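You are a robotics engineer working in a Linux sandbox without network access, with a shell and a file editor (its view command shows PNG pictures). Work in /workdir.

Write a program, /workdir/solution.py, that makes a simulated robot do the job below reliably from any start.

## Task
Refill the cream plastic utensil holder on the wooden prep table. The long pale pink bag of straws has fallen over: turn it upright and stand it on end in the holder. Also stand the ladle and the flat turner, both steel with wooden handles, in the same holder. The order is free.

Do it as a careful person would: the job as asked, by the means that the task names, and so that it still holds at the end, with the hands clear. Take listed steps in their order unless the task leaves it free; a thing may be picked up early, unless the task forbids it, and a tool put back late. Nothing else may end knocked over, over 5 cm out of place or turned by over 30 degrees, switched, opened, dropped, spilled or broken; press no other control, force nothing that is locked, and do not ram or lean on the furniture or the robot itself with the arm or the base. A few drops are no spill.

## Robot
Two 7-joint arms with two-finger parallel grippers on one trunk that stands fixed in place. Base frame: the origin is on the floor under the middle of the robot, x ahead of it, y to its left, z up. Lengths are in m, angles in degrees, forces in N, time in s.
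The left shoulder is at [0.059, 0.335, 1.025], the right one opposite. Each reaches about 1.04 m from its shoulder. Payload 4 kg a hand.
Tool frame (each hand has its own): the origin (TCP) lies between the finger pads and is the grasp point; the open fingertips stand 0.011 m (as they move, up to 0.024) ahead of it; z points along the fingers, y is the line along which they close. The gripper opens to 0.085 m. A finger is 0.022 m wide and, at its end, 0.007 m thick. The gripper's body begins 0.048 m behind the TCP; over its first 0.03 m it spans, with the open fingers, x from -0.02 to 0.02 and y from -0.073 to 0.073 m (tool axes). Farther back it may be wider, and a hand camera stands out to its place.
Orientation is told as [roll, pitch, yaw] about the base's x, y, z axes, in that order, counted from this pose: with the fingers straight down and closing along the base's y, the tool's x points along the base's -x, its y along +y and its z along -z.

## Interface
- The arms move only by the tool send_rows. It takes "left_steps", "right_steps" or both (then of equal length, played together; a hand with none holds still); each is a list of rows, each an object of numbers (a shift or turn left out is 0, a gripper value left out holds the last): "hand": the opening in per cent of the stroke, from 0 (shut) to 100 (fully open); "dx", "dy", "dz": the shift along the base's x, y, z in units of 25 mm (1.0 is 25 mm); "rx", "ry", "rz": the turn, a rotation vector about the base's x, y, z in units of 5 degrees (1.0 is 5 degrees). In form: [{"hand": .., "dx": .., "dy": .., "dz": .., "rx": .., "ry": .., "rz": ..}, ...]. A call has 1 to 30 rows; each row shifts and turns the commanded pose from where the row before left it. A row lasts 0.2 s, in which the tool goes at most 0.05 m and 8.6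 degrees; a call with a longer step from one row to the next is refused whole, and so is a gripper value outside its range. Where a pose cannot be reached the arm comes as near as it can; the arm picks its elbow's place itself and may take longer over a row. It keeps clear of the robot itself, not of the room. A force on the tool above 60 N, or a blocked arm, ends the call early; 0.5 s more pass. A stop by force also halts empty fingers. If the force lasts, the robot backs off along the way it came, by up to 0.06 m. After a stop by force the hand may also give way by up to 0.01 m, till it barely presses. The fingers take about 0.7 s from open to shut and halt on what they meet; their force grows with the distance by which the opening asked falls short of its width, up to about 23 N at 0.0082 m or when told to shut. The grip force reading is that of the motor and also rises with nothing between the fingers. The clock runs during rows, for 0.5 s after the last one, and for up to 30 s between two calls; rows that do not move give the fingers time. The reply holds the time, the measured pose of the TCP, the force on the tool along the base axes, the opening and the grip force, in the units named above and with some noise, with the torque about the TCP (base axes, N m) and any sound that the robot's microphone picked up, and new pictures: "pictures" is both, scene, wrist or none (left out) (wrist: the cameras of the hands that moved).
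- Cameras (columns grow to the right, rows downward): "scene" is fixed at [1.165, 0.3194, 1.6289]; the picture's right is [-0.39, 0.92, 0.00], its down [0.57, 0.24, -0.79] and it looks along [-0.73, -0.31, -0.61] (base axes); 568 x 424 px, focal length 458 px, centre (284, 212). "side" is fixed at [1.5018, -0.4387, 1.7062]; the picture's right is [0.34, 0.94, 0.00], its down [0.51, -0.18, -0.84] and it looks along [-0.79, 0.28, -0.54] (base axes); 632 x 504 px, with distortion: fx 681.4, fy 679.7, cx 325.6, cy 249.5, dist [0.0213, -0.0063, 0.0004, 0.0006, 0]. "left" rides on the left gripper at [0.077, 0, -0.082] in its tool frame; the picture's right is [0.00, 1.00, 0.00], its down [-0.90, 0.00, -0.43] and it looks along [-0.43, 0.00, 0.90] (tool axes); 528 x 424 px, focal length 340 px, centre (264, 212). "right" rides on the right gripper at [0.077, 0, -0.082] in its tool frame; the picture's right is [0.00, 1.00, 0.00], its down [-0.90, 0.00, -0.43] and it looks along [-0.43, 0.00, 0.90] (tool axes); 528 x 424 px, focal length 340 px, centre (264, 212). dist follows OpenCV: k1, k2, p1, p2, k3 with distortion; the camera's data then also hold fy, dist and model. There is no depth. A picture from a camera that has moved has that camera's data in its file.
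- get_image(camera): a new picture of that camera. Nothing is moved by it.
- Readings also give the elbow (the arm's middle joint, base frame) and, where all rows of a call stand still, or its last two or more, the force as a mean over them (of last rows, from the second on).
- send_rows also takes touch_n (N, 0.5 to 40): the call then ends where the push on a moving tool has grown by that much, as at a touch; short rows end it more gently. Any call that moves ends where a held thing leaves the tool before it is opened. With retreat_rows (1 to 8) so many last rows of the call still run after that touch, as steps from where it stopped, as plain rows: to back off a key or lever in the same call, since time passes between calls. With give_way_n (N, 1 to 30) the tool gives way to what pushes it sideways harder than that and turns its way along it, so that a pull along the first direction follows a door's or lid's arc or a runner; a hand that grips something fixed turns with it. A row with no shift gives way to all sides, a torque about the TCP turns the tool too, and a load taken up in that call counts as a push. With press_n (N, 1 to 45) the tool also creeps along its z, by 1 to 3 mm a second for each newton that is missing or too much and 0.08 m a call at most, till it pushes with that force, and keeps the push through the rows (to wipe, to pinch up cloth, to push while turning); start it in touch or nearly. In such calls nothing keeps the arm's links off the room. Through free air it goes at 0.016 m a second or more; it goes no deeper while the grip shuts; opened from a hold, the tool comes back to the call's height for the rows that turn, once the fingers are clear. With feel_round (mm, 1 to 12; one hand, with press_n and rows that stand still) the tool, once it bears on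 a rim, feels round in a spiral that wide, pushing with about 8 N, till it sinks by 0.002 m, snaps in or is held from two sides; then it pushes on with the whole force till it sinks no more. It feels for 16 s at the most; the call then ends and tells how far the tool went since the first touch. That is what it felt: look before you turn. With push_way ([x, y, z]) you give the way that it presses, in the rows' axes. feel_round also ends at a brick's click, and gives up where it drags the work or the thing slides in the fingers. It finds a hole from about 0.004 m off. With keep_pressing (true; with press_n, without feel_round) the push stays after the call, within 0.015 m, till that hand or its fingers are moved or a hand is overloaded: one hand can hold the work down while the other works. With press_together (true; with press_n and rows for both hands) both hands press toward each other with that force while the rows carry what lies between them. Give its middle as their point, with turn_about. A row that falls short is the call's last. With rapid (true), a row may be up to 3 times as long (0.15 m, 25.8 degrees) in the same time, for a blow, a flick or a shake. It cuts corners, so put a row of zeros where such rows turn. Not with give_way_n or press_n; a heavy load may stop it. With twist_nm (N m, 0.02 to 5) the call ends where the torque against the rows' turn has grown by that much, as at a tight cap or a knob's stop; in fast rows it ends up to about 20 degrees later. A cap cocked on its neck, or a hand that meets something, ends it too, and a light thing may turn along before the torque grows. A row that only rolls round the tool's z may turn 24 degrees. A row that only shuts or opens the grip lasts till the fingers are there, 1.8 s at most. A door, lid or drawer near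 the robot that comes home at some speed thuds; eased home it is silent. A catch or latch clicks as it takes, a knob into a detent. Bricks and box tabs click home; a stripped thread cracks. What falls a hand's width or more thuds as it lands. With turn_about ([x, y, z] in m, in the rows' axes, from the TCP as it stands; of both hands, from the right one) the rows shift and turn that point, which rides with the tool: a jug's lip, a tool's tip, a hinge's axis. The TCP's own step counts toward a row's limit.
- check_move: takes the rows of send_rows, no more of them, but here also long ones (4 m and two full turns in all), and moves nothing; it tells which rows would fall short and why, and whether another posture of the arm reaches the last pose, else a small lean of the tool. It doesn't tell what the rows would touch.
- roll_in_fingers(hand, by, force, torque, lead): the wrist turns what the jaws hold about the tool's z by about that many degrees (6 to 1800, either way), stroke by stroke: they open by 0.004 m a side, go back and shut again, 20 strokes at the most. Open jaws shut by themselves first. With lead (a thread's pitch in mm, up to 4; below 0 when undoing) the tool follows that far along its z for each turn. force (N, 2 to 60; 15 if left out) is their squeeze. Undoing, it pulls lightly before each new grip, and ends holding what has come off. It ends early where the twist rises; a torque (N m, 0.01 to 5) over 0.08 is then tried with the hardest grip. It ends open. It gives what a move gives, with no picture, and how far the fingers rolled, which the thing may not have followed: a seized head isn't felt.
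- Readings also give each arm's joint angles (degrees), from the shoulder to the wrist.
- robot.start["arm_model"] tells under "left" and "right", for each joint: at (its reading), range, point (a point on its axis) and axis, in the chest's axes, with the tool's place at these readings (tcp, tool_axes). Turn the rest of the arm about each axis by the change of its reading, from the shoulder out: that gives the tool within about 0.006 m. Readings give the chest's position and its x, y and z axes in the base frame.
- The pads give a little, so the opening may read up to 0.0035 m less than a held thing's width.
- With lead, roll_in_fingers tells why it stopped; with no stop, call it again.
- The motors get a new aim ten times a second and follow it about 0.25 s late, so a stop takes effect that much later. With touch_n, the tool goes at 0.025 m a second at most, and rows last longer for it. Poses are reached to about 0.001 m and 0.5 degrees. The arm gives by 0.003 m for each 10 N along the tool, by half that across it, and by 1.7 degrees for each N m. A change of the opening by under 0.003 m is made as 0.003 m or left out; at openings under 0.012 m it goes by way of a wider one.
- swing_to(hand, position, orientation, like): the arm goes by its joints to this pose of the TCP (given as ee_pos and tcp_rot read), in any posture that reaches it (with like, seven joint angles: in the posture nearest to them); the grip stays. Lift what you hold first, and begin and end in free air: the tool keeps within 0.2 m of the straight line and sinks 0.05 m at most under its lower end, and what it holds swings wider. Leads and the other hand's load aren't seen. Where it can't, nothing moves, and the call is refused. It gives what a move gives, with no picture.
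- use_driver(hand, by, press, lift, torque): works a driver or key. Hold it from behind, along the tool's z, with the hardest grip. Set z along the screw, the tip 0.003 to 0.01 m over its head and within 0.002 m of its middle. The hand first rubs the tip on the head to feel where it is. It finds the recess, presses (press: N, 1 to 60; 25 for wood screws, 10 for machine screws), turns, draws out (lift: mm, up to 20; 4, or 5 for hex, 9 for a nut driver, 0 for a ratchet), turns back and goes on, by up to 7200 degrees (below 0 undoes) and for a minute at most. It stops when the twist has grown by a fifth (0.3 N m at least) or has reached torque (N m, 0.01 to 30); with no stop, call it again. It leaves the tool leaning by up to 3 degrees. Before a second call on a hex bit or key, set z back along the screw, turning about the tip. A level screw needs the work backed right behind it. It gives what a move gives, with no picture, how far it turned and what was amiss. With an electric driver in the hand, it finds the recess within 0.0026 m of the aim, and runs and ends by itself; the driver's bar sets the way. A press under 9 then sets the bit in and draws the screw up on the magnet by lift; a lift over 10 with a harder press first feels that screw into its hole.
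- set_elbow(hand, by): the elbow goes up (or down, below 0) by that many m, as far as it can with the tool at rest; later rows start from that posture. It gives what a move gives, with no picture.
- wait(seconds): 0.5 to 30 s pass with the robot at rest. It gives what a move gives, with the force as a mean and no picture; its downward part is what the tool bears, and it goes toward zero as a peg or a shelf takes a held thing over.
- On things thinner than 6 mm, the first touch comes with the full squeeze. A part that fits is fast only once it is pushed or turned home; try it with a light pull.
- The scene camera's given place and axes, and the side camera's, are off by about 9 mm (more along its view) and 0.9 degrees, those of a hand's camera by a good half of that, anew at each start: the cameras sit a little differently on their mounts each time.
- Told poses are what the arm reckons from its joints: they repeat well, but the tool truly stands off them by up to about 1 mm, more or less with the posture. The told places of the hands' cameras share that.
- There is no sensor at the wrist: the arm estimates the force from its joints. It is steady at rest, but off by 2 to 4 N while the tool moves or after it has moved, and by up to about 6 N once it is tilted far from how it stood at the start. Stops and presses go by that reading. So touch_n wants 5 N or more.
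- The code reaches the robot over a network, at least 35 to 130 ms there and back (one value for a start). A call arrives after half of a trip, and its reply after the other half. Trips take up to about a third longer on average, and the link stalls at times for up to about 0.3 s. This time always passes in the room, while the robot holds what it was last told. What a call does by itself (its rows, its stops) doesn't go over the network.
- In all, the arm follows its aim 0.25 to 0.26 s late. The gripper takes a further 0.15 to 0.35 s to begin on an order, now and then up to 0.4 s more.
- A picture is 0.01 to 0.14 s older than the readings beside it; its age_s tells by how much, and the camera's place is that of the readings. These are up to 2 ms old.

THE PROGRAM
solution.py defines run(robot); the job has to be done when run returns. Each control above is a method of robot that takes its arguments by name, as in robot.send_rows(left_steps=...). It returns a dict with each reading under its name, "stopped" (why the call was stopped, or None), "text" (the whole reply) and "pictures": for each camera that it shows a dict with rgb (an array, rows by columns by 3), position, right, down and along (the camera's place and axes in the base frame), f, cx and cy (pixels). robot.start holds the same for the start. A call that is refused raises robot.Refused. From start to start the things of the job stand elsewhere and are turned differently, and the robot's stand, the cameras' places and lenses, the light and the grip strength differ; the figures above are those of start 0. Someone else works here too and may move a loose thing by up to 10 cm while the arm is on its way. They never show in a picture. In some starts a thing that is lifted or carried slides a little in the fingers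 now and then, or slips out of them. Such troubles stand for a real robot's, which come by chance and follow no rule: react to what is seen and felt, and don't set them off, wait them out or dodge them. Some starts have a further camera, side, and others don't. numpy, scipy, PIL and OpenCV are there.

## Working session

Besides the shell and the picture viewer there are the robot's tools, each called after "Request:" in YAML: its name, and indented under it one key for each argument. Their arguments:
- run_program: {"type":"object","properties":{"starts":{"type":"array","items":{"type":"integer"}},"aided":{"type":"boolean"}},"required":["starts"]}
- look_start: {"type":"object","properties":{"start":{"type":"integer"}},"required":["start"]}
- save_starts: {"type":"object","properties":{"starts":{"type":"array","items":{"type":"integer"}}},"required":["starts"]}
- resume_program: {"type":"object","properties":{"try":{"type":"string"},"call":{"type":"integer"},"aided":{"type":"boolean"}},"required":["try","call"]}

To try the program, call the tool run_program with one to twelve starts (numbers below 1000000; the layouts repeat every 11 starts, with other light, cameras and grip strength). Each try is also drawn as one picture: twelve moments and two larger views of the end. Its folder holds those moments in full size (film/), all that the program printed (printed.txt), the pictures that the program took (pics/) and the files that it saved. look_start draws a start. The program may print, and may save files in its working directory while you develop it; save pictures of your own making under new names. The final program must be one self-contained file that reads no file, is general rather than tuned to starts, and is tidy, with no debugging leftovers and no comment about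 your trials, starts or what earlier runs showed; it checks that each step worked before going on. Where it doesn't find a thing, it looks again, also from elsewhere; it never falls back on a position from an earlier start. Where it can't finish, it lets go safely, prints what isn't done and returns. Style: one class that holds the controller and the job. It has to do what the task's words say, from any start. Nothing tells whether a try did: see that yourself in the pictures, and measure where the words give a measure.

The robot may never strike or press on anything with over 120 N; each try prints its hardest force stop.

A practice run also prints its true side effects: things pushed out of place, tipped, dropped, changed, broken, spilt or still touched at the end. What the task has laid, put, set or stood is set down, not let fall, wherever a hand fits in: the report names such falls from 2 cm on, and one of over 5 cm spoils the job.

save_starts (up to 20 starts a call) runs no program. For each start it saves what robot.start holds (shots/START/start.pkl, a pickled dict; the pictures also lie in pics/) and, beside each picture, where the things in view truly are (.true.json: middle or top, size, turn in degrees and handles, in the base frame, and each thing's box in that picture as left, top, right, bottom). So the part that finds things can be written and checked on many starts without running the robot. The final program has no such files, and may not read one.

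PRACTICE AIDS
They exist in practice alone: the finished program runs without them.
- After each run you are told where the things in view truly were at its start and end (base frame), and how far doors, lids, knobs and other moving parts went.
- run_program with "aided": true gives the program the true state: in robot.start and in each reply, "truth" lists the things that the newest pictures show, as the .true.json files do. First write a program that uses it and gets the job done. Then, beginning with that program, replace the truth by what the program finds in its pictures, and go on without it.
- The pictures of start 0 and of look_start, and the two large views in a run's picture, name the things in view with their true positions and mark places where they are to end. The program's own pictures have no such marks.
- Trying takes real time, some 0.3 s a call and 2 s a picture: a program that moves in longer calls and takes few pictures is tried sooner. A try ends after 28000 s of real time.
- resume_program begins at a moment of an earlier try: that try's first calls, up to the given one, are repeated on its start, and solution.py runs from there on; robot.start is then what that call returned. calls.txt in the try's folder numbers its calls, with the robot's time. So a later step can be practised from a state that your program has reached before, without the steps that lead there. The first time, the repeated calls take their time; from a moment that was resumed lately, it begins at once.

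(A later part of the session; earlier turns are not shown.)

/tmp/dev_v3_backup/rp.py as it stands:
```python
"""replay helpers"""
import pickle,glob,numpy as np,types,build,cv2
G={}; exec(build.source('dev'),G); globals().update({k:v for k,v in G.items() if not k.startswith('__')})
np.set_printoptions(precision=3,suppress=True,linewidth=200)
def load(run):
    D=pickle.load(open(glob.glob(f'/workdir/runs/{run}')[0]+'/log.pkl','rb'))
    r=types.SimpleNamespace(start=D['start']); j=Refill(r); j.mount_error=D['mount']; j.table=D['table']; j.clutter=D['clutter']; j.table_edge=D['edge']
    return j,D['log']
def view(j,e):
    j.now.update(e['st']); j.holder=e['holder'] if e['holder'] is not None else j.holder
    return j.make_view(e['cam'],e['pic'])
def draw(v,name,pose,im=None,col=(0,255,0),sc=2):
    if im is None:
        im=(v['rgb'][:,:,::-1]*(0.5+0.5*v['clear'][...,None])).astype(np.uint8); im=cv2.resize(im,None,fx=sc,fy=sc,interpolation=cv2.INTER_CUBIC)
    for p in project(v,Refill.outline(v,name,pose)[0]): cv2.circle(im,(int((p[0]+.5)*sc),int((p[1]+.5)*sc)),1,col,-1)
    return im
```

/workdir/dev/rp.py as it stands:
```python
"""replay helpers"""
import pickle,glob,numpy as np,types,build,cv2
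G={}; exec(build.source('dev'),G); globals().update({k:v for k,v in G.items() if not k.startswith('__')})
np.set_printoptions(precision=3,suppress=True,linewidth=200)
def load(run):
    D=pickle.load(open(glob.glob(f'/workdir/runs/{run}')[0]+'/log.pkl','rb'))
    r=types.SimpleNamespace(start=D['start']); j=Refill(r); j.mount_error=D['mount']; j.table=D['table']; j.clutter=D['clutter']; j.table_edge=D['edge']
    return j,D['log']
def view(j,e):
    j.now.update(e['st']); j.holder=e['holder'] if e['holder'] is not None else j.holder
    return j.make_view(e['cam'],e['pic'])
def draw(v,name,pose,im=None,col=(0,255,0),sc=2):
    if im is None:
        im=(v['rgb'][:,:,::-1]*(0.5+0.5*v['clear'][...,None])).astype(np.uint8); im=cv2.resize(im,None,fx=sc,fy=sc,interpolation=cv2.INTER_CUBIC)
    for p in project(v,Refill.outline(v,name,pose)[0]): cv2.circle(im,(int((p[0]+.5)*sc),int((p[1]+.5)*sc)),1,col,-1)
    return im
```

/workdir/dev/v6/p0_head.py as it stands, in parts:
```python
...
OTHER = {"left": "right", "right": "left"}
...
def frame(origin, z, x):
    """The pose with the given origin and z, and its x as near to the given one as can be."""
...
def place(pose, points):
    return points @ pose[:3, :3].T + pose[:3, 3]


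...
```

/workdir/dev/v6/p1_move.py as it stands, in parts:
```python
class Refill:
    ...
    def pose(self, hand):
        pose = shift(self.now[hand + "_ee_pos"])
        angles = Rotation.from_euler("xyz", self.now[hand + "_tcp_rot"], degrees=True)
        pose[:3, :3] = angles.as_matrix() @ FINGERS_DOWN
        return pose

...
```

Request:
run_program:
  starts: [34,39,23,36,26,29,33,38,917,21,42,41]
  aided: true

```text
start 34: the program ran to its end; ended at 264 s after 237 calls; force stops 0; side effects: none; picture: runs/034_start34/film.png
truly, at the start (base frame, m): ladle middle [0.622, 0.357, 0.793], turned 87.0 degrees; turner middle [0.52, 0.34, 0.784], turned 90.0 degrees; straw bag middle [0.576, -0.31, 0.795], turned 169.0 degrees; utensil holder middle [0.496, 0.081, 0.885], turned 95.0 degrees
truly, at the end (base frame, m): ladle middle [0.522, 0.036, 0.921], turned 137.0 degrees; utensil box top [0.496, 0.081, 0.784], turned 95.0 degrees; turner middle [0.465, 0.047, 0.933], turned -10.0 degrees; straw bag middle [0.495, 0.124, 0.867]; sour plum jar middle [0.53, -0.48, 0.88], turned 90.0 degrees; utensil holder middle [0.496, 0.081, 0.885], turned 95.0 degrees
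truly, parts that move: morning pill box sunday lid turns from 0 (shut) to 110 (open) degrees: -0 at the start, -0 to -0 on the way, -0 at the end; morning pill box saturday lid turns from 0 (shut) to 110 (open) degrees: -0 at the start, -0 to -0 on the way, -0 at the end; morning pill box friday lid turns from 0 (shut) to 110 (open) degrees: -0 at the start, -0 to -0 on the way, -0 at the end; morning pill box thursday lid turns from 0 (shut) to 110 (open) degrees: -0 at the start, -0 to -0 on the way, -0 at the end; morning pill box wednesday lid turns from 0 (shut) to 110 (open) degrees: -0 at the start, -0 to -0 on the way, -0 at the end; morning pill box tuesday lid turns from 0 (shut) to 110 (open) degrees: -0 at the start, -0 to -0 on the way, -0 at the end; morning pill box monday lid turns from 0 (shut) to 110 (open) degrees: -0 at the start, -0 to -0 on the way, -0 at the end
264 All three stand in the holder.

start 39: the program ran to its end; ended at 333 s after 281 calls; force stops 0; side effects: none; picture: runs/034_start39/film.png
truly, at the start (base frame, m): ladle middle [0.63, 0.342, 0.793], turned 90.0 degrees; turner middle [0.495, 0.38, 0.784], turned -93.0 degrees; straw bag middle [0.576, -0.31, 0.795], turned 169.0 degrees; utensil holder middle [0.531, 0.051, 0.885], turned -67.0 degrees
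truly, at the end (base frame, m): ladle middle [0.571, 0.017, 0.922], turned 150.0 degrees; utensil box top [0.531, 0.051, 0.784], turned -67.0 degrees; turner middle [0.512, 0.009, 0.933], turned 8.0 degrees; straw bag middle [0.527, 0.096, 0.866]; sour plum jar middle [0.53, -0.48, 0.88], turned 90.0 degrees
truly, parts that move: morning pill box sunday lid turns from 0 (shut) to 110 (open) degrees: -0 at the start, -0 to -0 on the way, -0 at the end; morning pill box saturday lid turns from 0 (shut) to 110 (open) degrees: -0 at the start, -0 to -0 on the way, -0 at the end; morning pill box friday lid turns from 0 (shut) to 110 (open) degrees: -0 at the start, -0 to -0 on the way, -0 at the end; morning pill box thursday lid turns from 0 (shut) to 110 (open) degrees: -0 at the start, -0 to -0 on the way, -0 at the end; morning pill box wednesday lid turns from 0 (shut) to 110 (open) degrees: -0 at the start, -0 to -0 on the way, -0 at the end; morning pill box tuesday lid turns from 0 (shut) to 110 (open) degrees: -0 at the start, -0 to -0 on the way, -0 at the end; morning pill box monday lid turns from 0 (shut) to 110 (open) degrees: -0 at the start, -0 to -0 on the way, -0 at the end
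108 Trouble: stopped in row 2 (right hand): the held thing left the tool; the commanded pose is now the measured one
227 Trouble: stopped in row 3 (left hand): the held thing left the tool; the commanded pose is now the measured one
333 All three stand in the holder.

start 23: the program ran to its end; ended at 327 s after 275 calls; force stops 0; side effects: none; picture: runs/034_start23/film.png
truly, at the start (base frame, m): ladle middle [0.622, 0.357, 0.793], turned 87.0 degrees; turner middle [0.52, 0.34, 0.784], turned 90.0 degrees; straw bag middle [0.576, -0.31, 0.795], turned 169.0 degrees; utensil holder middle [0.496, 0.081, 0.885], turned 95.0 degrees
truly, at the end (base frame, m): ladle middle [0.523, 0.034, 0.922], turned 140.0 degrees; utensil box top [0.496, 0.081, 0.784], turned 96.0 degrees; turner middle [0.464, 0.042, 0.933], turned 5.0 degrees; straw bag middle [0.482, 0.118, 0.866]; sour plum jar middle [0.53, -0.48, 0.88], turned 90.0 degrees; utensil holder middle [0.496, 0.081, 0.885], turned 96.0 degrees
truly, parts that move: morning pill box sunday lid turns from 0 (shut) to 110 (open) degrees: -0 at the start, -0 to -0 on the way, -0 at the end; morning pill box saturday lid turns from 0 (shut) to 110 (open) degrees: -0 at the start, -0 to -0 on the way, -0 at the end; morning pill box friday lid turns from 0 (shut) to 110 (open) degrees: -0 at the start, -0 to -0 on the way, -0 at the end; morning pill box thursday lid turns from 0 (shut) to 110 (open) degrees: -0 at the start, -0 to -0 on the way, -0 at the end; morning pill box wednesday lid turns from 0 (shut) to 110 (open) degrees: -0 at the start, -0 to -0 on the way, -0 at the end; morning pill box tuesday lid turns from 0 (shut) to 110 (open) degrees: -0 at the start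, -0 to -0 on the way, -0 at the end; morning pill box monday lid turns from 0 (shut) to 110 (open) degrees: -0 at the start, -0 to -0 on the way, -0 at the end
178 Trouble: the turner is no longer where it was
326 All three stand in the holder.

start 36: the program ran to its end; ended at 276 s after 265 calls; force stops 0; side effects: none; picture: runs/034_start36/film.png
truly, at the start (base frame, m): ladle middle [0.509, 0.342, 0.793], turned 89.0 degrees; turner middle [0.407, 0.384, 0.784], turned 86.0 degrees; straw bag middle [0.476, -0.31, 0.795], turned 169.0 degrees; utensil holder middle [0.506, 0.071, 0.885], turned 21.0 degrees
truly, at the end (base frame, m): ladle middle [0.466, 0.029, 0.924], turned 64.0 degrees; turner middle [0.457, 0.092, 0.941], turned -66.0 degrees; straw bag middle [0.539, 0.074, 0.845]; sour plum jar middle [0.43, -0.48, 0.88], turned 90.0 degrees; morning pill box friday lid middle [0.641, 0.37, 0.804], turned to -0.0 degrees (shut 0.0, open 110.0); morning pill box thursday lid middle [0.641, 0.4, 0.804], turned to -0.0 degrees (shut 0.0, open 110.0); morning pill box saturday lid middle [0.641, 0.34, 0.804], turned to -0.0 degrees (shut 0.0, open 110.0); morning pill box wednesday lid middle [0.641, 0.43, 0.804], turned to -0.0 degrees (shut 0.0, open 110.0); morning pill box sunday lid middle [0.641, 0.31, 0.804], turned to -0.0 degrees (shut 0.0, open 110.0); morning pill box tuesday lid middle [0.641, 0.46, 0.804], turned to -0.0 degrees (shut 0.0, open 110.0); garlic clove middle [0.651, -0.42, 0.795], turned 90.0 degrees; morning pill box monday lid middle [0.641, 0.49, 0.804], turned to -0.0 degrees (shut 0.0, open 110.0); morning pill box middle [0.645, 0.4, 0.791], turned -90.0 degrees; utensil holder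 middle [0.506, 0.071, 0.885], turned 21.0 degrees; garlic clove middle [0.669, -0.42, 0.795], turned 90.0 degrees; sauce dish middle [0.66, -0.42, 0.791], turned 90.0 degrees
truly, parts that move: morning pill box friday lid turns from 0 (shut) to 110 (open) degrees: -0 at the start, -0 to -0 on the way, -0 at the end; morning pill box thursday lid turns from 0 (shut) to 110 (open) degrees: -0 at the start, -0 to -0 on the way, -0 at the end; morning pill box saturday lid turns from 0 (shut) to 110 (open) degrees: -0 at the start, -0 to -0 on the way, -0 at the end; morning pill box wednesday lid turns from 0 (shut) to 110 (open) degrees: -0 at the start, -0 to -0 on the way, -0 at the end; morning pill box sunday lid turns from 0 (shut) to 110 (open) degrees: -0 at the start, -0 to -0 on the way, -0 at the end; morning pill box tuesday lid turns from 0 (shut) to 110 (open) degrees: -0 at the start, -0 to -0 on the way, -0 at the end; morning pill box monday lid turns from 0 (shut) to 110 (open) degrees: -0 at the start, -0 to -0 on the way, -0 at the end
275 All three stand in the holder.

start 26: the program ran to its end; ended at 396 s after 356 calls; force stops 0; side effects: none; picture: runs/034_start26/film.png
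truly, at the start (base frame, m): ladle middle [0.54, 0.215, 0.793], turned 93.0 degrees; turner middle [0.42, 0.111, 0.784], turned 92.0 degrees; straw bag middle [0.477, -0.36, 0.795], turned 169.0 degrees; utensil holder middle [0.516, -0.178, 0.885], turned -34.0 degrees
truly, at the end (base frame, m): ladle middle [0.46, -0.171, 0.922], turned 2.0 degrees; turner middle [0.526, -0.225, 0.933], turned 71.0 degrees; straw bag middle [0.551, -0.18, 0.86]; sour plum jar middle [0.43, -0.53, 0.88], turned 90.0 degrees; utensil holder middle [0.516, -0.178, 0.885], turned -34.0 degrees; morning pill box wednesday lid middle [0.641, 0.38, 0.804], turned to -0.0 degrees (shut 0.0, open 110.0); morning pill box tuesday lid middle [0.641, 0.41, 0.804], turned to -0.0 degrees (shut 0.0, open 110.0); morning pill box thursday lid middle [0.641, 0.35, 0.804], turned to -0.0 degrees (shut 0.0, open 110.0); morning pill box monday lid middle [0.641, 0.44, 0.804], turned to -0.0 degrees (shut 0.0, open 110.0); morning pill box friday lid middle [0.641, 0.32, 0.804], turned to -0.0 degrees (shut 0.0, open 110.0); morning pill box saturday lid middle [0.641, 0.29, 0.804], turned to -0.0 degrees (shut 0.0, open 110.0); morning pill box sunday lid middle [0.641, 0.26, 0.804], turned to -0.0 degrees (shut 0.0, open 110.0); morning pill box middle [0.645, 0.35, 0.791], turned -90.0 degrees; stone pestle middle [0.69, -0.215, 0.865], turned 90.0 degrees; garlic clove middle [0.651, -0.47, 0.795], turned 90.0 degrees
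truly, parts that move: morning pill box wednesday lid turns from 0 (shut) to 110 (open) degrees: -0 at the start, -0 to -0 on the way, -0 at the end; morning pill box thursday lid turns from 0 (shut) to 110 (open) degrees: -0 at the start, -0 to -0 on the way, -0 at the end; morning pill box tuesday lid turns from 0 (shut) to 110 (open) degrees: -0 at the start, -0 to -0 on the way, -0 at the end; morning pill box friday lid turns from 0 (shut) to 110 (open) degrees: -0 at the start, -0 to -0 on the way, -0 at the end; morning pill box monday lid turns from 0 (shut) to 110 (open) degrees: -0 at the start, -0 to -0 on the way, -0 at the end; morning pill box saturday lid turns from 0 (shut) to 110 (open) degrees: -0 at the start, -0 to -0 on the way, -0 at the end; morning pill box sunday lid turns from 0 (shut) to 110 (open) degrees: -0 at the start, -0 to -0 on the way, -0 at the end
236 Trouble: the fingers did not close on the turner
396 All three stand in the holder.

start 29: the program ran to its end; ended at 345 s after 302 calls; force stops 0; side effects: none; picture: runs/034_start29/film.png
truly, at the start (base frame, m): ladle middle [0.58, 0.292, 0.793], turned 90.0 degrees; turner middle [0.476, 0.368, 0.784], turned 89.0 degrees; straw bag middle [0.526, -0.36, 0.795], turned 169.0 degrees; utensil holder middle [0.499, 0.007, 0.885], turned -7.0 degrees
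truly, at the end (base frame, m): ladle middle [0.445, -0.011, 0.922], turned 29.0 degrees; utensil box top [0.499, 0.007, 0.784], turned -7.0 degrees; turner middle [0.456, 0.048, 0.936], turned -36.0 degrees; straw bag middle [0.535, -0.005, 0.85]; sour plum jar middle [0.48, -0.53, 0.88], turned 90.0 degrees; morning pill box wednesday lid middle [0.691, 0.38, 0.804], turned to -0.0 degrees (shut 0.0, open 110.0); morning pill box thursday lid middle [0.691, 0.35, 0.804], turned to -0.0 degrees (shut 0.0, open 110.0); morning pill box tuesday lid middle [0.691, 0.41, 0.804], turned to -0.0 degrees (shut 0.0, open 110.0)
truly, parts that move: morning pill box wednesday lid turns from 0 (shut) to 110 (open) degrees: -0 at the start, -0 to -0 on the way, -0 at the end; morning pill box tuesday lid turns from 0 (shut) to 110 (open) degrees: -0 at the start, -0 to -0 on the way, -0 at the end; morning pill box thursday lid turns from 0 (shut) to 110 (open) degrees: -0 at the start, -0 to -0 on the way, -0 at the end; morning pill box sunday lid turns from 0 (shut) to 110 (open) degrees: -0 at the start, -0 to -0 on the way, -0 at the end; morning pill box saturday lid turns from 0 (shut) to 110 (open) degrees: -0 at the start, -0 to -0 on the way, -0 at the end; morning pill box friday lid turns from 0 (shut) to 110 (open) degrees: -0 at the start, -0 to -0 on the way, -0 at the end; morning pill box monday lid turns from 0 (shut) to 110 (open) degrees: -0 at the start, -0 to -0 on the way, -0 at the end
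195 Trouble: the turner is no longer where it was
345 All three stand in the holder.

start 33: the program ran to its end; ended at 319 s after 318 calls; force stops 0; side effects: none; picture: runs/034_start33/film.png
truly, at the start (base frame, m): ladle middle [0.58, 0.342, 0.793], turned 90.0 degrees; turner middle [0.47, 0.34, 0.784], turned 90.0 degrees; straw bag middle [0.527, -0.31, 0.795], turned 169.0 degrees; utensil holder middle [0.471, 0.02, 0.885], turned 82.0 degrees
truly, at the end (base frame, m): ladle middle [0.49, -0.024, 0.923], turned 124.0 degrees; turner middle [0.432, 0.002, 0.934], turned -7.0 degrees; straw bag middle [0.467, 0.059, 0.86]; sour plum jar middle [0.48, -0.48, 0.88], turned 90.0 degrees; morning pill box friday lid middle [0.691, 0.37, 0.804], turned to -0.0 degrees (shut 0.0, open 110.0); morning pill box thursday lid middle [0.691, 0.4, 0.804], turned to -0.0 degrees (shut 0.0, open 110.0); morning pill box saturday lid middle [0.691, 0.34, 0.804], turned to -0.0 degrees (shut 0.0, open 110.0)
truly, parts that move: morning pill box friday lid turns from 0 (shut) to 110 (open) degrees: -0 at the start, -0 to -0 on the way, -0 at the end; morning pill box thursday lid turns from 0 (shut) to 110 (open) degrees: -0 at the start, -0 to -0 on the way, -0 at the end; morning pill box saturday lid turns from 0 (shut) to 110 (open) degrees: -0 at the start, -0 to -0 on the way, -0 at the end; morning pill box wednesday lid turns from 0 (shut) to 110 (open) degrees: -0 at the start, -0 to -0 on the way, -0 at the end; morning pill box sunday lid turns from 0 (shut) to 110 (open) degrees: -0 at the start, -0 to -0 on the way, -0 at the end; morning pill box tuesday lid turns from 0 (shut) to 110 (open) degrees: -0 at the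 start, -0 to -0 on the way, -0 at the end; morning pill box monday lid turns from 0 (shut) to 110 (open) degrees: -0 at the start, -0 to -0 on the way, -0 at the end
209 Trouble: the turner is no longer where it was
318 All three stand in the holder.

start 38: the program ran to its end; ended at 355 s after 327 calls; force stops 0; side effects: none; picture: runs/034_start38/film.png
truly, at the start (base frame, m): ladle middle [0.588, 0.501, 0.793], turned -91.0 degrees; turner middle [0.47, 0.34, 0.784], turned 90.0 degrees; straw bag middle [0.526, -0.31, 0.795], turned 169.0 degrees; utensil holder middle [0.545, -0.025, 0.885], turned -139.0 degrees
truly, at the end (base frame, m): ladle middle [0.525, -0.078, 0.924], turned 70.0 degrees; turner middle [0.485, -0.026, 0.941], turned 5.0 degrees; straw bag middle [0.563, 0.008, 0.853]; sour plum jar middle [0.48, -0.48, 0.88], turned 90.0 degrees; morning pill box friday lid middle [0.691, 0.37, 0.804], turned to -0.0 degrees (shut 0.0, open 110.0); morning pill box thursday lid middle [0.691, 0.4, 0.804], turned to -0.0 degrees (shut 0.0, open 110.0); morning pill box saturday lid middle [0.691, 0.34, 0.804], turned to -0.0 degrees (shut 0.0, open 110.0)
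truly, parts that move: morning pill box friday lid turns from 0 (shut) to 110 (open) degrees: -0 at the start, -0 to -0 on the way, -0 at the end; morning pill box thursday lid turns from 0 (shut) to 110 (open) degrees: -0 at the start, -0 to -0 on the way, -0 at the end; morning pill box saturday lid turns from 0 (shut) to 110 (open) degrees: -0 at the start, -0 to -0 on the way, -0 at the end; morning pill box sunday lid turns from 0 (shut) to 110 (open) degrees: -0 at the start, -0 to -0 on the way, -0 at the end; morning pill box wednesday lid turns from 0 (shut) to 110 (open) degrees: -0 at the start, -0 to -0 on the way, -0 at the end; morning pill box tuesday lid turns from 0 (shut) to 110 (open) degrees: -0 at the start, -0 to -0 on the way, -0 at the end; morning pill box monday lid turns from 0 (shut) to 110 (open) degrees: -0 at the start, -0 to -0 on the way, -0 at the end; meat mincer crank turns from 0 (shut) to 360 (open) degrees: 0 at the start, 0 to 0 on the way, 0 at the end
83 Trouble: something is in the bag's way in the holder
355 All three stand in the holder.

start 917: the program ran to its end; ended at 405 s after 301 calls; force stops 0; side effects: farbag4 on the floor; farbag4 was dropped, not set down; picture: runs/034_start917/film.png
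truly, at the start (base frame, m): ladle middle [0.54, 0.215, 0.793], turned 93.0 degrees; turner middle [0.42, 0.111, 0.784], turned 92.0 degrees; straw bag middle [0.476, -0.36, 0.795], turned 169.0 degrees; utensil holder middle [0.516, -0.178, 0.885], turned -34.0 degrees; sour plum jar middle [0.43, -0.53, 0.88], turned 90.0 degrees
truly, at the end (base frame, m): ladle middle [0.544, -0.223, 0.922], turned 102.0 degrees; turner middle [0.518, -0.137, 0.933], turned -124.0 degrees; straw bag middle [0.146, -0.334, 0.024]; sour plum jar middle [0.43, -0.53, 0.88], turned 90.0 degrees; utensil holder middle [0.516, -0.178, 0.885], turned -34.0 degrees; morning pill box wednesday lid middle [0.641, 0.38, 0.804], turned to -0.0 degrees (shut 0.0, open 110.0); morning pill box thursday lid middle [0.641, 0.35, 0.804], turned to -0.0 degrees (shut 0.0, open 110.0); morning pill box tuesday lid middle [0.641, 0.41, 0.804], turned to -0.0 degrees (shut 0.0, open 110.0); morning pill box friday lid middle [0.641, 0.32, 0.804], turned to -0.0 degrees (shut 0.0, open 110.0); morning pill box monday lid middle [0.641, 0.44, 0.804], turned to -0.0 degrees (shut 0.0, open 110.0); morning pill box saturday lid middle [0.641, 0.29, 0.804], turned to -0.0 degrees (shut 0.0, open 110.0); morning pill box sunday lid middle [0.641, 0.26, 0.804], turned to -0.0 degrees (shut 0.0, open 110.0); morning pill box middle [0.645, 0.35, 0.791], turned -90.0 degrees; stone pestle middle [0.69, -0.215, 0.865], turned 90.0 degrees; garlic clove middle [0.651, -0.47, 0.795], turned 90.0 degrees
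truly, parts that move: morning pill box wednesday lid turns from 0 (shut) to 110 (open) degrees: -0 at the start, -0 to -0 on the way, -0 at the end; morning pill box tuesday lid turns from 0 (shut) to 110 (open) degrees: -0 at the start, -0 to -0 on the way, -0 at the end; morning pill box thursday lid turns from 0 (shut) to 110 (open) degrees: -0 at the start, -0 to -0 on the way, -0 at the end; morning pill box monday lid turns from 0 (shut) to 110 (open) degrees: -0 at the start, -0 to -0 on the way, -0 at the end; morning pill box friday lid turns from 0 (shut) to 110 (open) degrees: -0 at the start, -0 to -0 on the way, -0 at the end; morning pill box saturday lid turns from 0 (shut) to 110 (open) degrees: -0 at the start, -0 to -0 on the way, -0 at the end; morning pill box sunday lid turns from 0 (shut) to 110 (open) degrees: -0 at the start, -0 to -0 on the way, -0 at the end; dial turns from 0 (shut) to 355 (open) degrees: 0 at the start, 0 to 0 on the way, 0 at the end
54 Trouble: stopped in row 5 (right hand): the held thing left the tool; the commanded pose is now the measured one
160 Trouble: stopped in row 9 (right hand): the held thing left the tool; the commanded pose is now the measured one
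404 Not seen standing in the holder: bag

start 21: the program ran to its end; ended at 368 s after 338 calls; force stops 0; side effects: none; picture: runs/034_start21/film.png
truly, at the start (base frame, m): ladle middle [0.638, 0.298, 0.793], turned -78.0 degrees; turner middle [0.52, 0.34, 0.784], turned 90.0 degrees; straw bag middle [0.576, -0.31, 0.795], turned 169.0 degrees; utensil holder middle [0.564, -0.031, 0.885], turned 107.0 degrees
truly, at the end (base frame, m): ladle middle [0.597, -0.071, 0.919], turned 152.0 degrees; utensil box top [0.564, -0.031, 0.784], turned 107.0 degrees; turner middle [0.537, -0.067, 0.934], turned 17.0 degrees; straw bag middle [0.564, 0.016, 0.867]; sour plum jar middle [0.53, -0.48, 0.88], turned 90.0 degrees
truly, parts that move: morning pill box sunday lid turns from 0 (shut) to 110 (open) degrees: -0 at the start, -0 to -0 on the way, -0 at the end; morning pill box saturday lid turns from 0 (shut) to 110 (open) degrees: -0 at the start, -0 to -0 on the way, -0 at the end; morning pill box friday lid turns from 0 (shut) to 110 (open) degrees: -0 at the start, -0 to -0 on the way, -0 at the end; morning pill box thursday lid turns from 0 (shut) to 110 (open) degrees: -0 at the start, -0 to -0 on the way, -0 at the end; morning pill box wednesday lid turns from 0 (shut) to 110 (open) degrees: -0 at the start, -0 to -0 on the way, -0 at the end; morning pill box tuesday lid turns from 0 (shut) to 110 (open) degrees: -0 at the start, -0 to -0 on the way, -0 at the end; morning pill box monday lid turns from 0 (shut) to 110 (open) degrees: -0 at the start, -0 to -0 on the way, -0 at the end
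215 Trouble: the fingers did not close on the turner
368 All three stand in the holder.

start 42: the program ran to its end; ended at 252 s after 228 calls; force stops 0; side effects: none; picture: runs/034_start42/film.png
truly, at the start (base frame, m): ladle middle [0.63, 0.342, 0.793], turned 90.0 degrees; turner middle [0.488, 0.294, 0.784], turned -85.0 degrees; straw bag middle [0.576, -0.31, 0.795], turned 169.0 degrees; utensil holder middle [0.573, -0.03, 0.885], turned -13.0 degrees
truly, at the end (base frame, m): ladle middle [0.52, -0.041, 0.921], turned 29.0 degrees; utensil box top [0.573, -0.03, 0.784], turned -13.0 degrees; turner middle [0.597, -0.072, 0.933], turned 77.0 degrees; straw bag middle [0.613, -0.029, 0.859]; sour plum jar middle [0.53, -0.48, 0.88], turned 90.0 degrees
truly, parts that move: morning pill box sunday lid turns from 0 (shut) to 110 (open) degrees: -0 at the start, -0 to -0 on the way, -0 at the end; morning pill box saturday lid turns from 0 (shut) to 110 (open) degrees: -0 at the start, -0 to -0 on the way, -0 at the end; morning pill box friday lid turns from 0 (shut) to 110 (open) degrees: -0 at the start, -0 to -0 on the way, -0 at the end; morning pill box thursday lid turns from 0 (shut) to 110 (open) degrees: -0 at the start, -0 to -0 on the way, -0 at the end; morning pill box wednesday lid turns from 0 (shut) to 110 (open) degrees: -0 at the start, -0 to -0 on the way, -0 at the end; morning pill box tuesday lid turns from 0 (shut) to 110 (open) degrees: -0 at the start, -0 to -0 on the way, -0 at the end; morning pill box monday lid turns from 0 (shut) to 110 (open) degrees: -0 at the start, -0 to -0 on the way, -0 at the end
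252 All three stand in the holder.

start 41: the program ran to its end; ended at 595 s after 466 calls; force stops 0; side effects: none; picture: runs/034_start41/film.png
truly, at the start (base frame, m): ladle middle [0.576, 0.329, 0.793], turned 99.0 degrees; turner middle [0.47, 0.34, 0.784], turned 90.0 degrees; straw bag middle [0.526, -0.31, 0.795], turned 169.0 degrees; utensil holder middle [0.506, -0.041, 0.885], turned -43.0 degrees
truly, at the end (base frame, m): ladle middle [0.488, 0.013, 0.93], turned -69.0 degrees; turner middle [0.515, -0.092, 0.934], turned 79.0 degrees; straw bag middle [0.528, -0.049, 0.828]; sour plum jar middle [0.48, -0.48, 0.88], turned 90.0 degrees; morning pill box friday lid middle [0.691, 0.37, 0.804], turned to -0.0 degrees (shut 0.0, open 110.0); morning pill box thursday lid middle [0.691, 0.4, 0.804], turned to -0.0 degrees (shut 0.0, open 110.0); morning pill box saturday lid middle [0.691, 0.34, 0.804], turned to -0.0 degrees (shut 0.0, open 110.0)
truly, parts that move: morning pill box friday lid turns from 0 (shut) to 110 (open) degrees: -0 at the start, -0 to -0 on the way, -0 at the end; morning pill box thursday lid turns from 0 (shut) to 110 (open) degrees: -0 at the start, -0 to -0 on the way, -0 at the end; morning pill box saturday lid turns from 0 (shut) to 110 (open) degrees: -0 at the start, -0 to -0 on the way, -0 at the end; morning pill box wednesday lid turns from 0 (shut) to 110 (open) degrees: -0 at the start, -0 to -0 on the way, -0 at the end; morning pill box sunday lid turns from 0 (shut) to 110 (open) degrees: -0 at the start, -0 to -0 on the way, -0 at the end; morning pill box tuesday lid turns from 0 (shut) to 110 (open) degrees: -0 at the start, -0 to -0 on the way, -0 at the end; morning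 pill box monday lid turns from 0 (shut) to 110 (open) degrees: -0 at the start, -0 to -0 on the way, -0 at the end
101 Trouble: the bag is not seen in the holder
397 Trouble: something is in the turner's way in the holder
594 Not seen standing in the holder: bag
```

```bash
cd /workdir/runs; for s in 36 29 41 38 26 42 33; do echo "== $s"; grep -E " hang |goes in|Trouble" 034_start$s/trace.txt | cut -c1-110; done
```

```text
== 36
65 hang tilt 35 lean -1 foot [43. -1.] tips [57.  0.] swing 3 -> 0 [-45.   1.]
70 hang tilt 35 lean 4 foot [-11.  -5.] tips [12.  1.] swing 5 -> 0 [18.  5.]
74 hang tilt 35 lean 2 foot [11.  0.] tips [30.  5.] swing 2 -> 0 [-7. -0.]
77 hang tilt 35 lean 5 foot [-2. -1.] tips [23.  5.] swing 1 -> 0 [13.  1.]
80 hang tilt 35 lean 6 foot [ 8. -0.] tips [36.  6.] swing 3 -> 0 [3. 0.]
83 goes in 0.363 0.0
84 hang tilt 35 lean 0 foot [15.  2.] tips [36.  6.] swing 3 -> -15 [ 0. -6.]
91 hang tilt 20 lean 3 foot [ 7. -3.] tips [36. -0.] swing 0 -> -8 [0. 0.]
96 hang tilt 12 lean 1 foot [10. -1.] tips [36.  1.] swing 2 -> 0 [-7. -1.]
99 hang tilt 12 lean -2 foot [14.  0.] tips [29. -0.] swing 6 -> 0 [-19.   0.]
102 hang tilt 12 lean -3 foot [1. 5.] tips [10.  0.] swing 1 -> 0 [-8. -0.]
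106 goes in 0.257 0.0
== 29
62 hang tilt 35 lean 5 foot [35. 11.] tips [58.  1.] swing 3 -> 0 [-26. -11.]
66 hang tilt 35 lean 5 foot [9. 1.] tips [ 32. -11.] swing 1 -> 0 [ 1. -1.]
69 goes in 0.41 0.0
70 hang tilt 35 lean 0 foot [ 11. -13.] tips [ 32. -11.] swing 2 -> -15 [ 0. 11.]
77 hang tilt 20 lean 0 foot [19.  9.] tips [32.  1.] swing 1 -> -8 [ 0. -1.]
81 hang tilt 12 lean 0 foot [17.  9.] tips [33. -1.] swing 1 -> 0 [-17.   1.]
85 hang tilt 12 lean -1 foot [ 2. 10.] tips [16.  1.] swing 1 -> 0 [-4. -1.]
88 goes in 0.329 0.0
Trouble: the turner is no longer where it was
== 41
60 hang tilt 35 lean -8 foot [48. -6.] tips [57.  0.] swing 1 -> 0 [-64.   6.]
66 hang tilt 35 lean -10 foot [-10.   2.] tips [-7.  7.] swing 1 -> 0 [-10.  -2.]
69 hang tilt 35 lean -9 foot [-21.  -3.] tips [-17.   4.] swing 2 -> 0 [2. 3.]
71 goes in 0.41 0.0
73 hang tilt 35 lean -23 foot [ -6. -16.] tips [-17.   4.] swing 2 -> -23 [ 0. -4.]
81 hang tilt 12 lean -15 foot [-25. -14.] tips [-18.   1.] swing 2 -> 0 [ 5. -1.]
83 goes in 0.29 0.0
Trouble: the bag is not seen in the holder
Trouble: something is in the turner's way in the holder
== 38
60 hang tilt 35 lean 8 foot [1. 6.] tips [57. -0.] swing 4 -> 0 [ 0. -6.]
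64 hang tilt 35 lean 9 foot [ 0. -2.] tips [57. -7.] swing 5 -> 0 [0. 2.]
67 goes in 0.415 0.0
69 hang tilt 35 lean 0 foot [10. -4.] tips [58. -6.] swing 5 -> -15 [-0.  6.]
76 hang tilt 20 lean 9 foot [-4.  0.] tips [58.  1.] swing 1 -> 0 [-0. -1.]
79 goes in 0.381 0.0
Trouble: something is in the bag's way in the holder
161 hang tilt 35 lean 0 foot [28. 10.] tips [57.  1.] swing 3 -> 0 [-29. -10.]
165 hang tilt 35 lean 6 foot [-6. -2.] tips [29. -9.] swing 1 -> 0 [19.  2.]
169 hang tilt 35 lean 2 foot [14.  0.] tips [47. -7.] swing 3 -> 0 [-9. -0.]
173 hang tilt 35 lean 3 foot [9. 1.] tips [39. -7.] swing 1 -> 0 [-3. -1.]
177 goes in 0.333 0.0
178 hang tilt 35 lean -6 foot [21. -6.] tips [38. -8.] swing 3 -> -23 [0. 8.]
187 hang tilt 12 lean 2 foot [ 6. -0.] tips [39. -1.] swing 1 -> 0 [-2.  1.]
190 goes in 0.304 0.0
== 26
99 hang tilt 35 lean 7 foot [29. 16.] tips [57.  0.] swing 1 -> 0 [-15. -16.]
103 hang tilt 35 lean 5 foot [17. -1.] tips [ 43. -15.] swing 4 -> 0 [-6.  1.]
106 hang tilt 35 lean 9 foot [  7. -28.] tips [ 36. -15.] swing 13 -> 0 [10. 28.]
111 hang tilt 35 lean 6 foot [29. 10.] tips [46. 14.] swing 7 -> 0 [-17. -10.]
114 hang tilt 35 lean 5 foot [14. -4.] tips [30.  4.] swing 2 -> 0 [-4.  4.]
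117 goes in 0.224 0.0
119 hang tilt 35 lean 4 foot [14.  1.] tips [29.  4.] swing 10 -> -8 [ 0. -4.]
124 hang tilt 27 lean 5 foot [13.  0.] tips [29. -1.] swing 14 -> -6 [0. 1.]
128 hang tilt 21 lean 6 foot [11.  9.] tips [30.  0.] swing 10 -> 0 [ 0. -0.]
131 goes in 0.172 0.0
Trouble: the fingers did not close on the turner
== 42
64 hang tilt 35 lean 4 foot [35.  1.] tips [57. -0.] swing 2 -> 0 [-28.  -1.]
68 hang tilt 35 lean 5 foot [5. 3.] tips [30. -1.] swing 3 -> 0 [ 5. -3.]
72 goes in 0.188 0.0
73 hang tilt 35 lean 2 foot [ 8. -9.] tips [30. -2.] swing 6 -> -12 [0. 2.]
79 hang tilt 23 lean 5 foot [  3. -11.] tips [30. -1.] swing 7 -> -7 [0. 1.]
84 hang tilt 16 lean 5 foot [  1. -10.] tips [29.  0.] swing 3 -> 0 [ 8. -0.]
88 hang tilt 16 lean 7 foot [  9. -12.] tips [37.  0.] swing 10 -> 0 [ 5. -0.]
90 goes in 0.181 0.0
== 33
65 hang tilt 35 lean -8 foot [39. -2.] tips [58. -0.] swing 3 -> 0 [-54.   2.]
70 hang tilt 35 lean 9 foot [-30.   8.] tips [3. 1.] swing 3 -> 0 [48. -8.]
74 hang tilt 35 lean -5 foot [29. -1.] tips [51. -5.] swing 1 -> 0 [-39.   1.]
78 hang tilt 35 lean 3 foot [-14.   1.] tips [12. -5.] swing 7 -> 0 [21. -1.]
82 hang tilt 35 lean -7 foot [17. -1.] tips [33. -6.] swing 2 -> 0 [-31.   1.]
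87 goes in 0.204 0.0
88 hang tilt 35 lean 3 foot [-15.  -7.] tips [ 2. -5.] swing 3 -> -11 [0. 5.]
94 hang tilt 25 lean 5 foot [-19.  -4.] tips [2. 0.] swing 2 -> -7 [ 0. -0.]
98 hang tilt 18 lean 6 foot [-21.  -3.] tips [1. 0.] swing 1 -> 0 [32. -0.]
102 hang tilt 18 lean 3 foot [16. -0.] tips [34. -0.] swing 1 -> 0 [-11.   0.]
105 hang tilt 18 lean 7 foot [-1.  1.] tips [23.  0.] swing 2 -> 0 [14. -0.]
109 goes in 0.211 0.0
Trouble: the turner is no longer where it was
```

```bash
cd /workdir/dev; cat > t34.py <<'E'
"""true bag in the holder's frame over time (aided runs)"""
from rp import *
import sys
for run in sys.argv[1:]:
  for d in sorted(glob.glob(f'/workdir/runs/{run}'),key=lambda d:(len(d),d)):
    j,L=load(d.split('/')[-1]); last=None; F=None; out=[]
    for e in L:
        if e['by']=='bag_goes_in':
            hand=OTHER[e['cam']]; j.now.update(e['st']); F=frame(e['holder'][:3,3]*[1,1,0]+0.784*Z,Z,j.pose(hand)[:3,2])
        b=[t for t in e['truth'] or [] if t['name']=='straw bag']
        if F is None or not b or b[0]['centre'][2]>0.95: continue
        c=np.rint(1000*place(np.linalg.inv(F),np.array(b[0]['centre']))).astype(int); C=np.rint(1000*place(np.linalg.inv(F),np.array(b[0]['corners']))).astype(int)
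        if last is None or np.abs(c-last).max()>3: out.append(f"{e['st']['clock']:.0f}s c{c} x{C[:,0].min()}..{C[:,0].max()} top{1000*(b[0]['top_z']-.784):.0f}"); last=c
    print(d[-3:],*out,sep=' | ')
E
python3 t34.py '034_*' | sed 's/  */ /g'
```

```text
t21 | 107s c[44 -4 85] x12..69 top174 | 343s c[ 44 -13 83] x19..69 top169
t23 | 89s c[38 11 82] x-9..71 top169
t26 | 131s c[ 20 0 164] x-12..42 top254 | 143s c[30 15 80] x-24..71 top165 | 196s c[32 18 76] x-22..71 top164
t29 | 99s c[36 3 74] x-21..70 top159 | 157s c[ 36 -10 68] x-22..69 top152
t33 | 120s c[38 11 76] x-11..70 top162
t34 | 90s c[42 -3 83] x8..69 top172
t36 | 118s c[35 -9 63] x-29..70 top144 | 250s c[31 -9 61] x-32..70 top144
t38 | 105s c[-216 -165 11] x-306..-123 top30 | 202s c[33 12 81] x-13..69 top167 | 332s c[26 14 67] x-19..60 top154 | 337s c[34 13 69] x-18..69 top156
t39 | 114s c[ 44 -14 82] x8..71 top171
t41 | 94s c[22 9 47] x-55..69 top118
t42 | 102s c[40 12 75] x-17..71 top161
917
```

```bash
cd /workdir/runs; sed -n '/ 76 hang\|^76 hang/,/== bag/p' 034_start38/trace.txt | cut -c1-150 | head -14; echo; grep -v "holder\|watch\|again\|ladle\|turner" 034_start917/trace.txt | cut -c1-135 | sed -n '5,52p'
```

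```text
76 hang tilt 20 lean 9 foot [-4.  0.] tips [58.  1.] swing 1 -> 0 [-0. -1.]
79   moved right [0.584 0.008 1.05 ] [ 51.  32.  36.  71. -27.  64.  26.] 0.002
79 goes in 0.381 0.0
81   moved right [0.584 0.008 1.016] [ 51.  33.  34.  76. -28.  59.  28.] 0.002
82 stopped stopped in row 4 (right hand): the force on the tool changed by as much as was asked; the commanded pose now l
83 stopped stopped in row 3 (right hand): the force on the tool changed by as much as was asked; the commanded pose now l
83   felt right [0.584 0.008 1.01 ] [-0.     0.    -0.039] [-1.4, 0.5, 1.9]
Trouble: something is in the bag's way in the holder
94   felt right [ 0.54  -0.235  0.809] [0.001 0.    0.   ] [0.4, 0.7, 2.0]
96   grip right 0.085 0.085 0.0
117 holder 0.918 [ 0.546 -0.024  0.779] 40.589
117 turner 0.962 1.0 [0.47  0.34  0.783] 90.035
117 ladle 0.867 1.0 [0.589 0.502 0.783] -90.809
117 bag 0.182 -0.01 [ 0.491 -0.287  0.794] 42.119

20 bag 0.188 0.009 [ 0.476 -0.361  0.794] 79.233
20 == bag real 80.32
42 way right 1.105 (0.1, 0, 1) heading 86.85 [ 0.457 -0.345  0.794]
45   moved right [ 0.475 -0.366  1.057] [-8. 15. -4. 87.  1. 78. 83.] 0.085
45 bag 0.189 0.007 [ 0.476 -0.362  0.794] 79.286
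47   moved right [ 0.475 -0.368  0.928] [ -8.  22.  -4. 102.   2.  56.  83.] 0.085
47 bag 0.192 0.007 [ 0.476 -0.362  0.794] 79.235
48   moved right [ 0.474 -0.367  0.852] [ -8.  29.  -4. 108.   3.  43.  82.] 0.085
48 bag 0.198 0.005 [ 0.474 -0.362  0.794] 79.327
51   felt right [ 0.475 -0.366  0.807] [-0. -0.  0.] [-0.8, -1.1, 0.5]
53   grip right 0.02 0.018 2.6
55 stopped stopped in row 5 (right hand): the held thing left the tool; the commanded pose is now the measured one
55   moved right [ 0.475 -0.367  0.925] [ -8.  22.  -3. 103.   1.  55.  83.] 0.018
Trouble: stopped in row 5 (right hand): the held thing left the tool; the commanded pose is now the measured one
61   felt right [ 0.474 -0.367  0.807] [0. 0. 0.] [-0.5, 0.3, 2.0]
62   grip right 0.085 0.085 0.0
84 bag 0.19 0.008 [ 0.472 -0.359  0.794] 79.614
84 == bag real 416.561
107 way right 1.479 (0.1, 0, 1) heading -82.67 [ 0.453 -0.343  0.794]
110   moved right [ 0.472 -0.363  1.057] [-10.  15.  -8.  87.   2.  78.  82.] 0.085
110 bag 0.194 0.009 [ 0.473 -0.359  0.794] 79.907
112   moved right [ 0.472 -0.364  0.927] [ -9.  22.  -6. 103.   3.  55.  82.] 0.085
112 bag 0.195 0.007 [ 0.472 -0.359  0.794] 79.879
113   moved right [ 0.471 -0.364  0.852] [ -9.  29.  -6. 109.   3.  42.  82.] 0.085
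113 bag 0.199 0.007 [ 0.471 -0.359  0.794] 79.926
116   felt right [ 0.471 -0.364  0.807] [ 0.  0. -0.] [0.7, -1.3, 1.8]
118   grip right 0.02 0.019 1.7
121   moved right [ 0.471 -0.364  1.057] [-11.  15.  -7.  88.   2.  78.  84.] 0.019
124   moved right [ 0.477 -0.362  1.057] [-17.  16. -17.  86.   5.  78. 139.] 0.019
126   moved right [ 0.476 -0.362  0.907] [-15.  25. -14. 104.   8.  52. 137.] 0.019
130   felt right [ 0.476 -0.362  0.808] [ 0.  0. -0.] [-1.0, 0.2, 2.6]
132   grip right 0.085 0.085 0.0
134   moved right [ 0.476 -0.362  1.057] [-17.  16. -16.  86.   5.  78. 140.] 0.085
134 == bag real 705.333
144 way right 0.512 (0.023, 15, 1) heading -33.565 [-0.029  0.     0.018]
146   moved right [ 0.412 -0.307  1.059] [ -8.   0. -23. 106.  14.  65. 121.] 0.085
146 bag 0.199 0.009 [ 0.466 -0.358  0.794] 139.869
148   moved right [ 0.406 -0.308  0.929] [ -5.  10. -22. 123.  24.  42. 106.] 0.085
148 bag 0.21 0.008 [ 0.464 -0.357  0.794] 139.822
149   moved right [ 0.405 -0.306  0.854] [  2.  20. -16. 130.  40.  28.  89.] 0.085
149 bag 0.227 0.006 [ 0.463 -0.356  0.794] 139.463
152   felt right [ 0.404 -0.307  0.809] [ 0.001  0.001 -0.   ] [0.9, 0.5, 1.6]
158   grip right 0 0.002 17.3
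160 stopped stopped in row 9 (right hand): the held thing left the tool; the commanded pose is now the measured one
160   moved right [ 0.405 -0.307  1.048] [-10.  -0. -24. 109.  14.  63. 120.] 0.0
Trouble: stopped in row 9 (right hand): the held thing left the tool; the commanded pose is now the measured one
190 straws 0
229 straws 0
```

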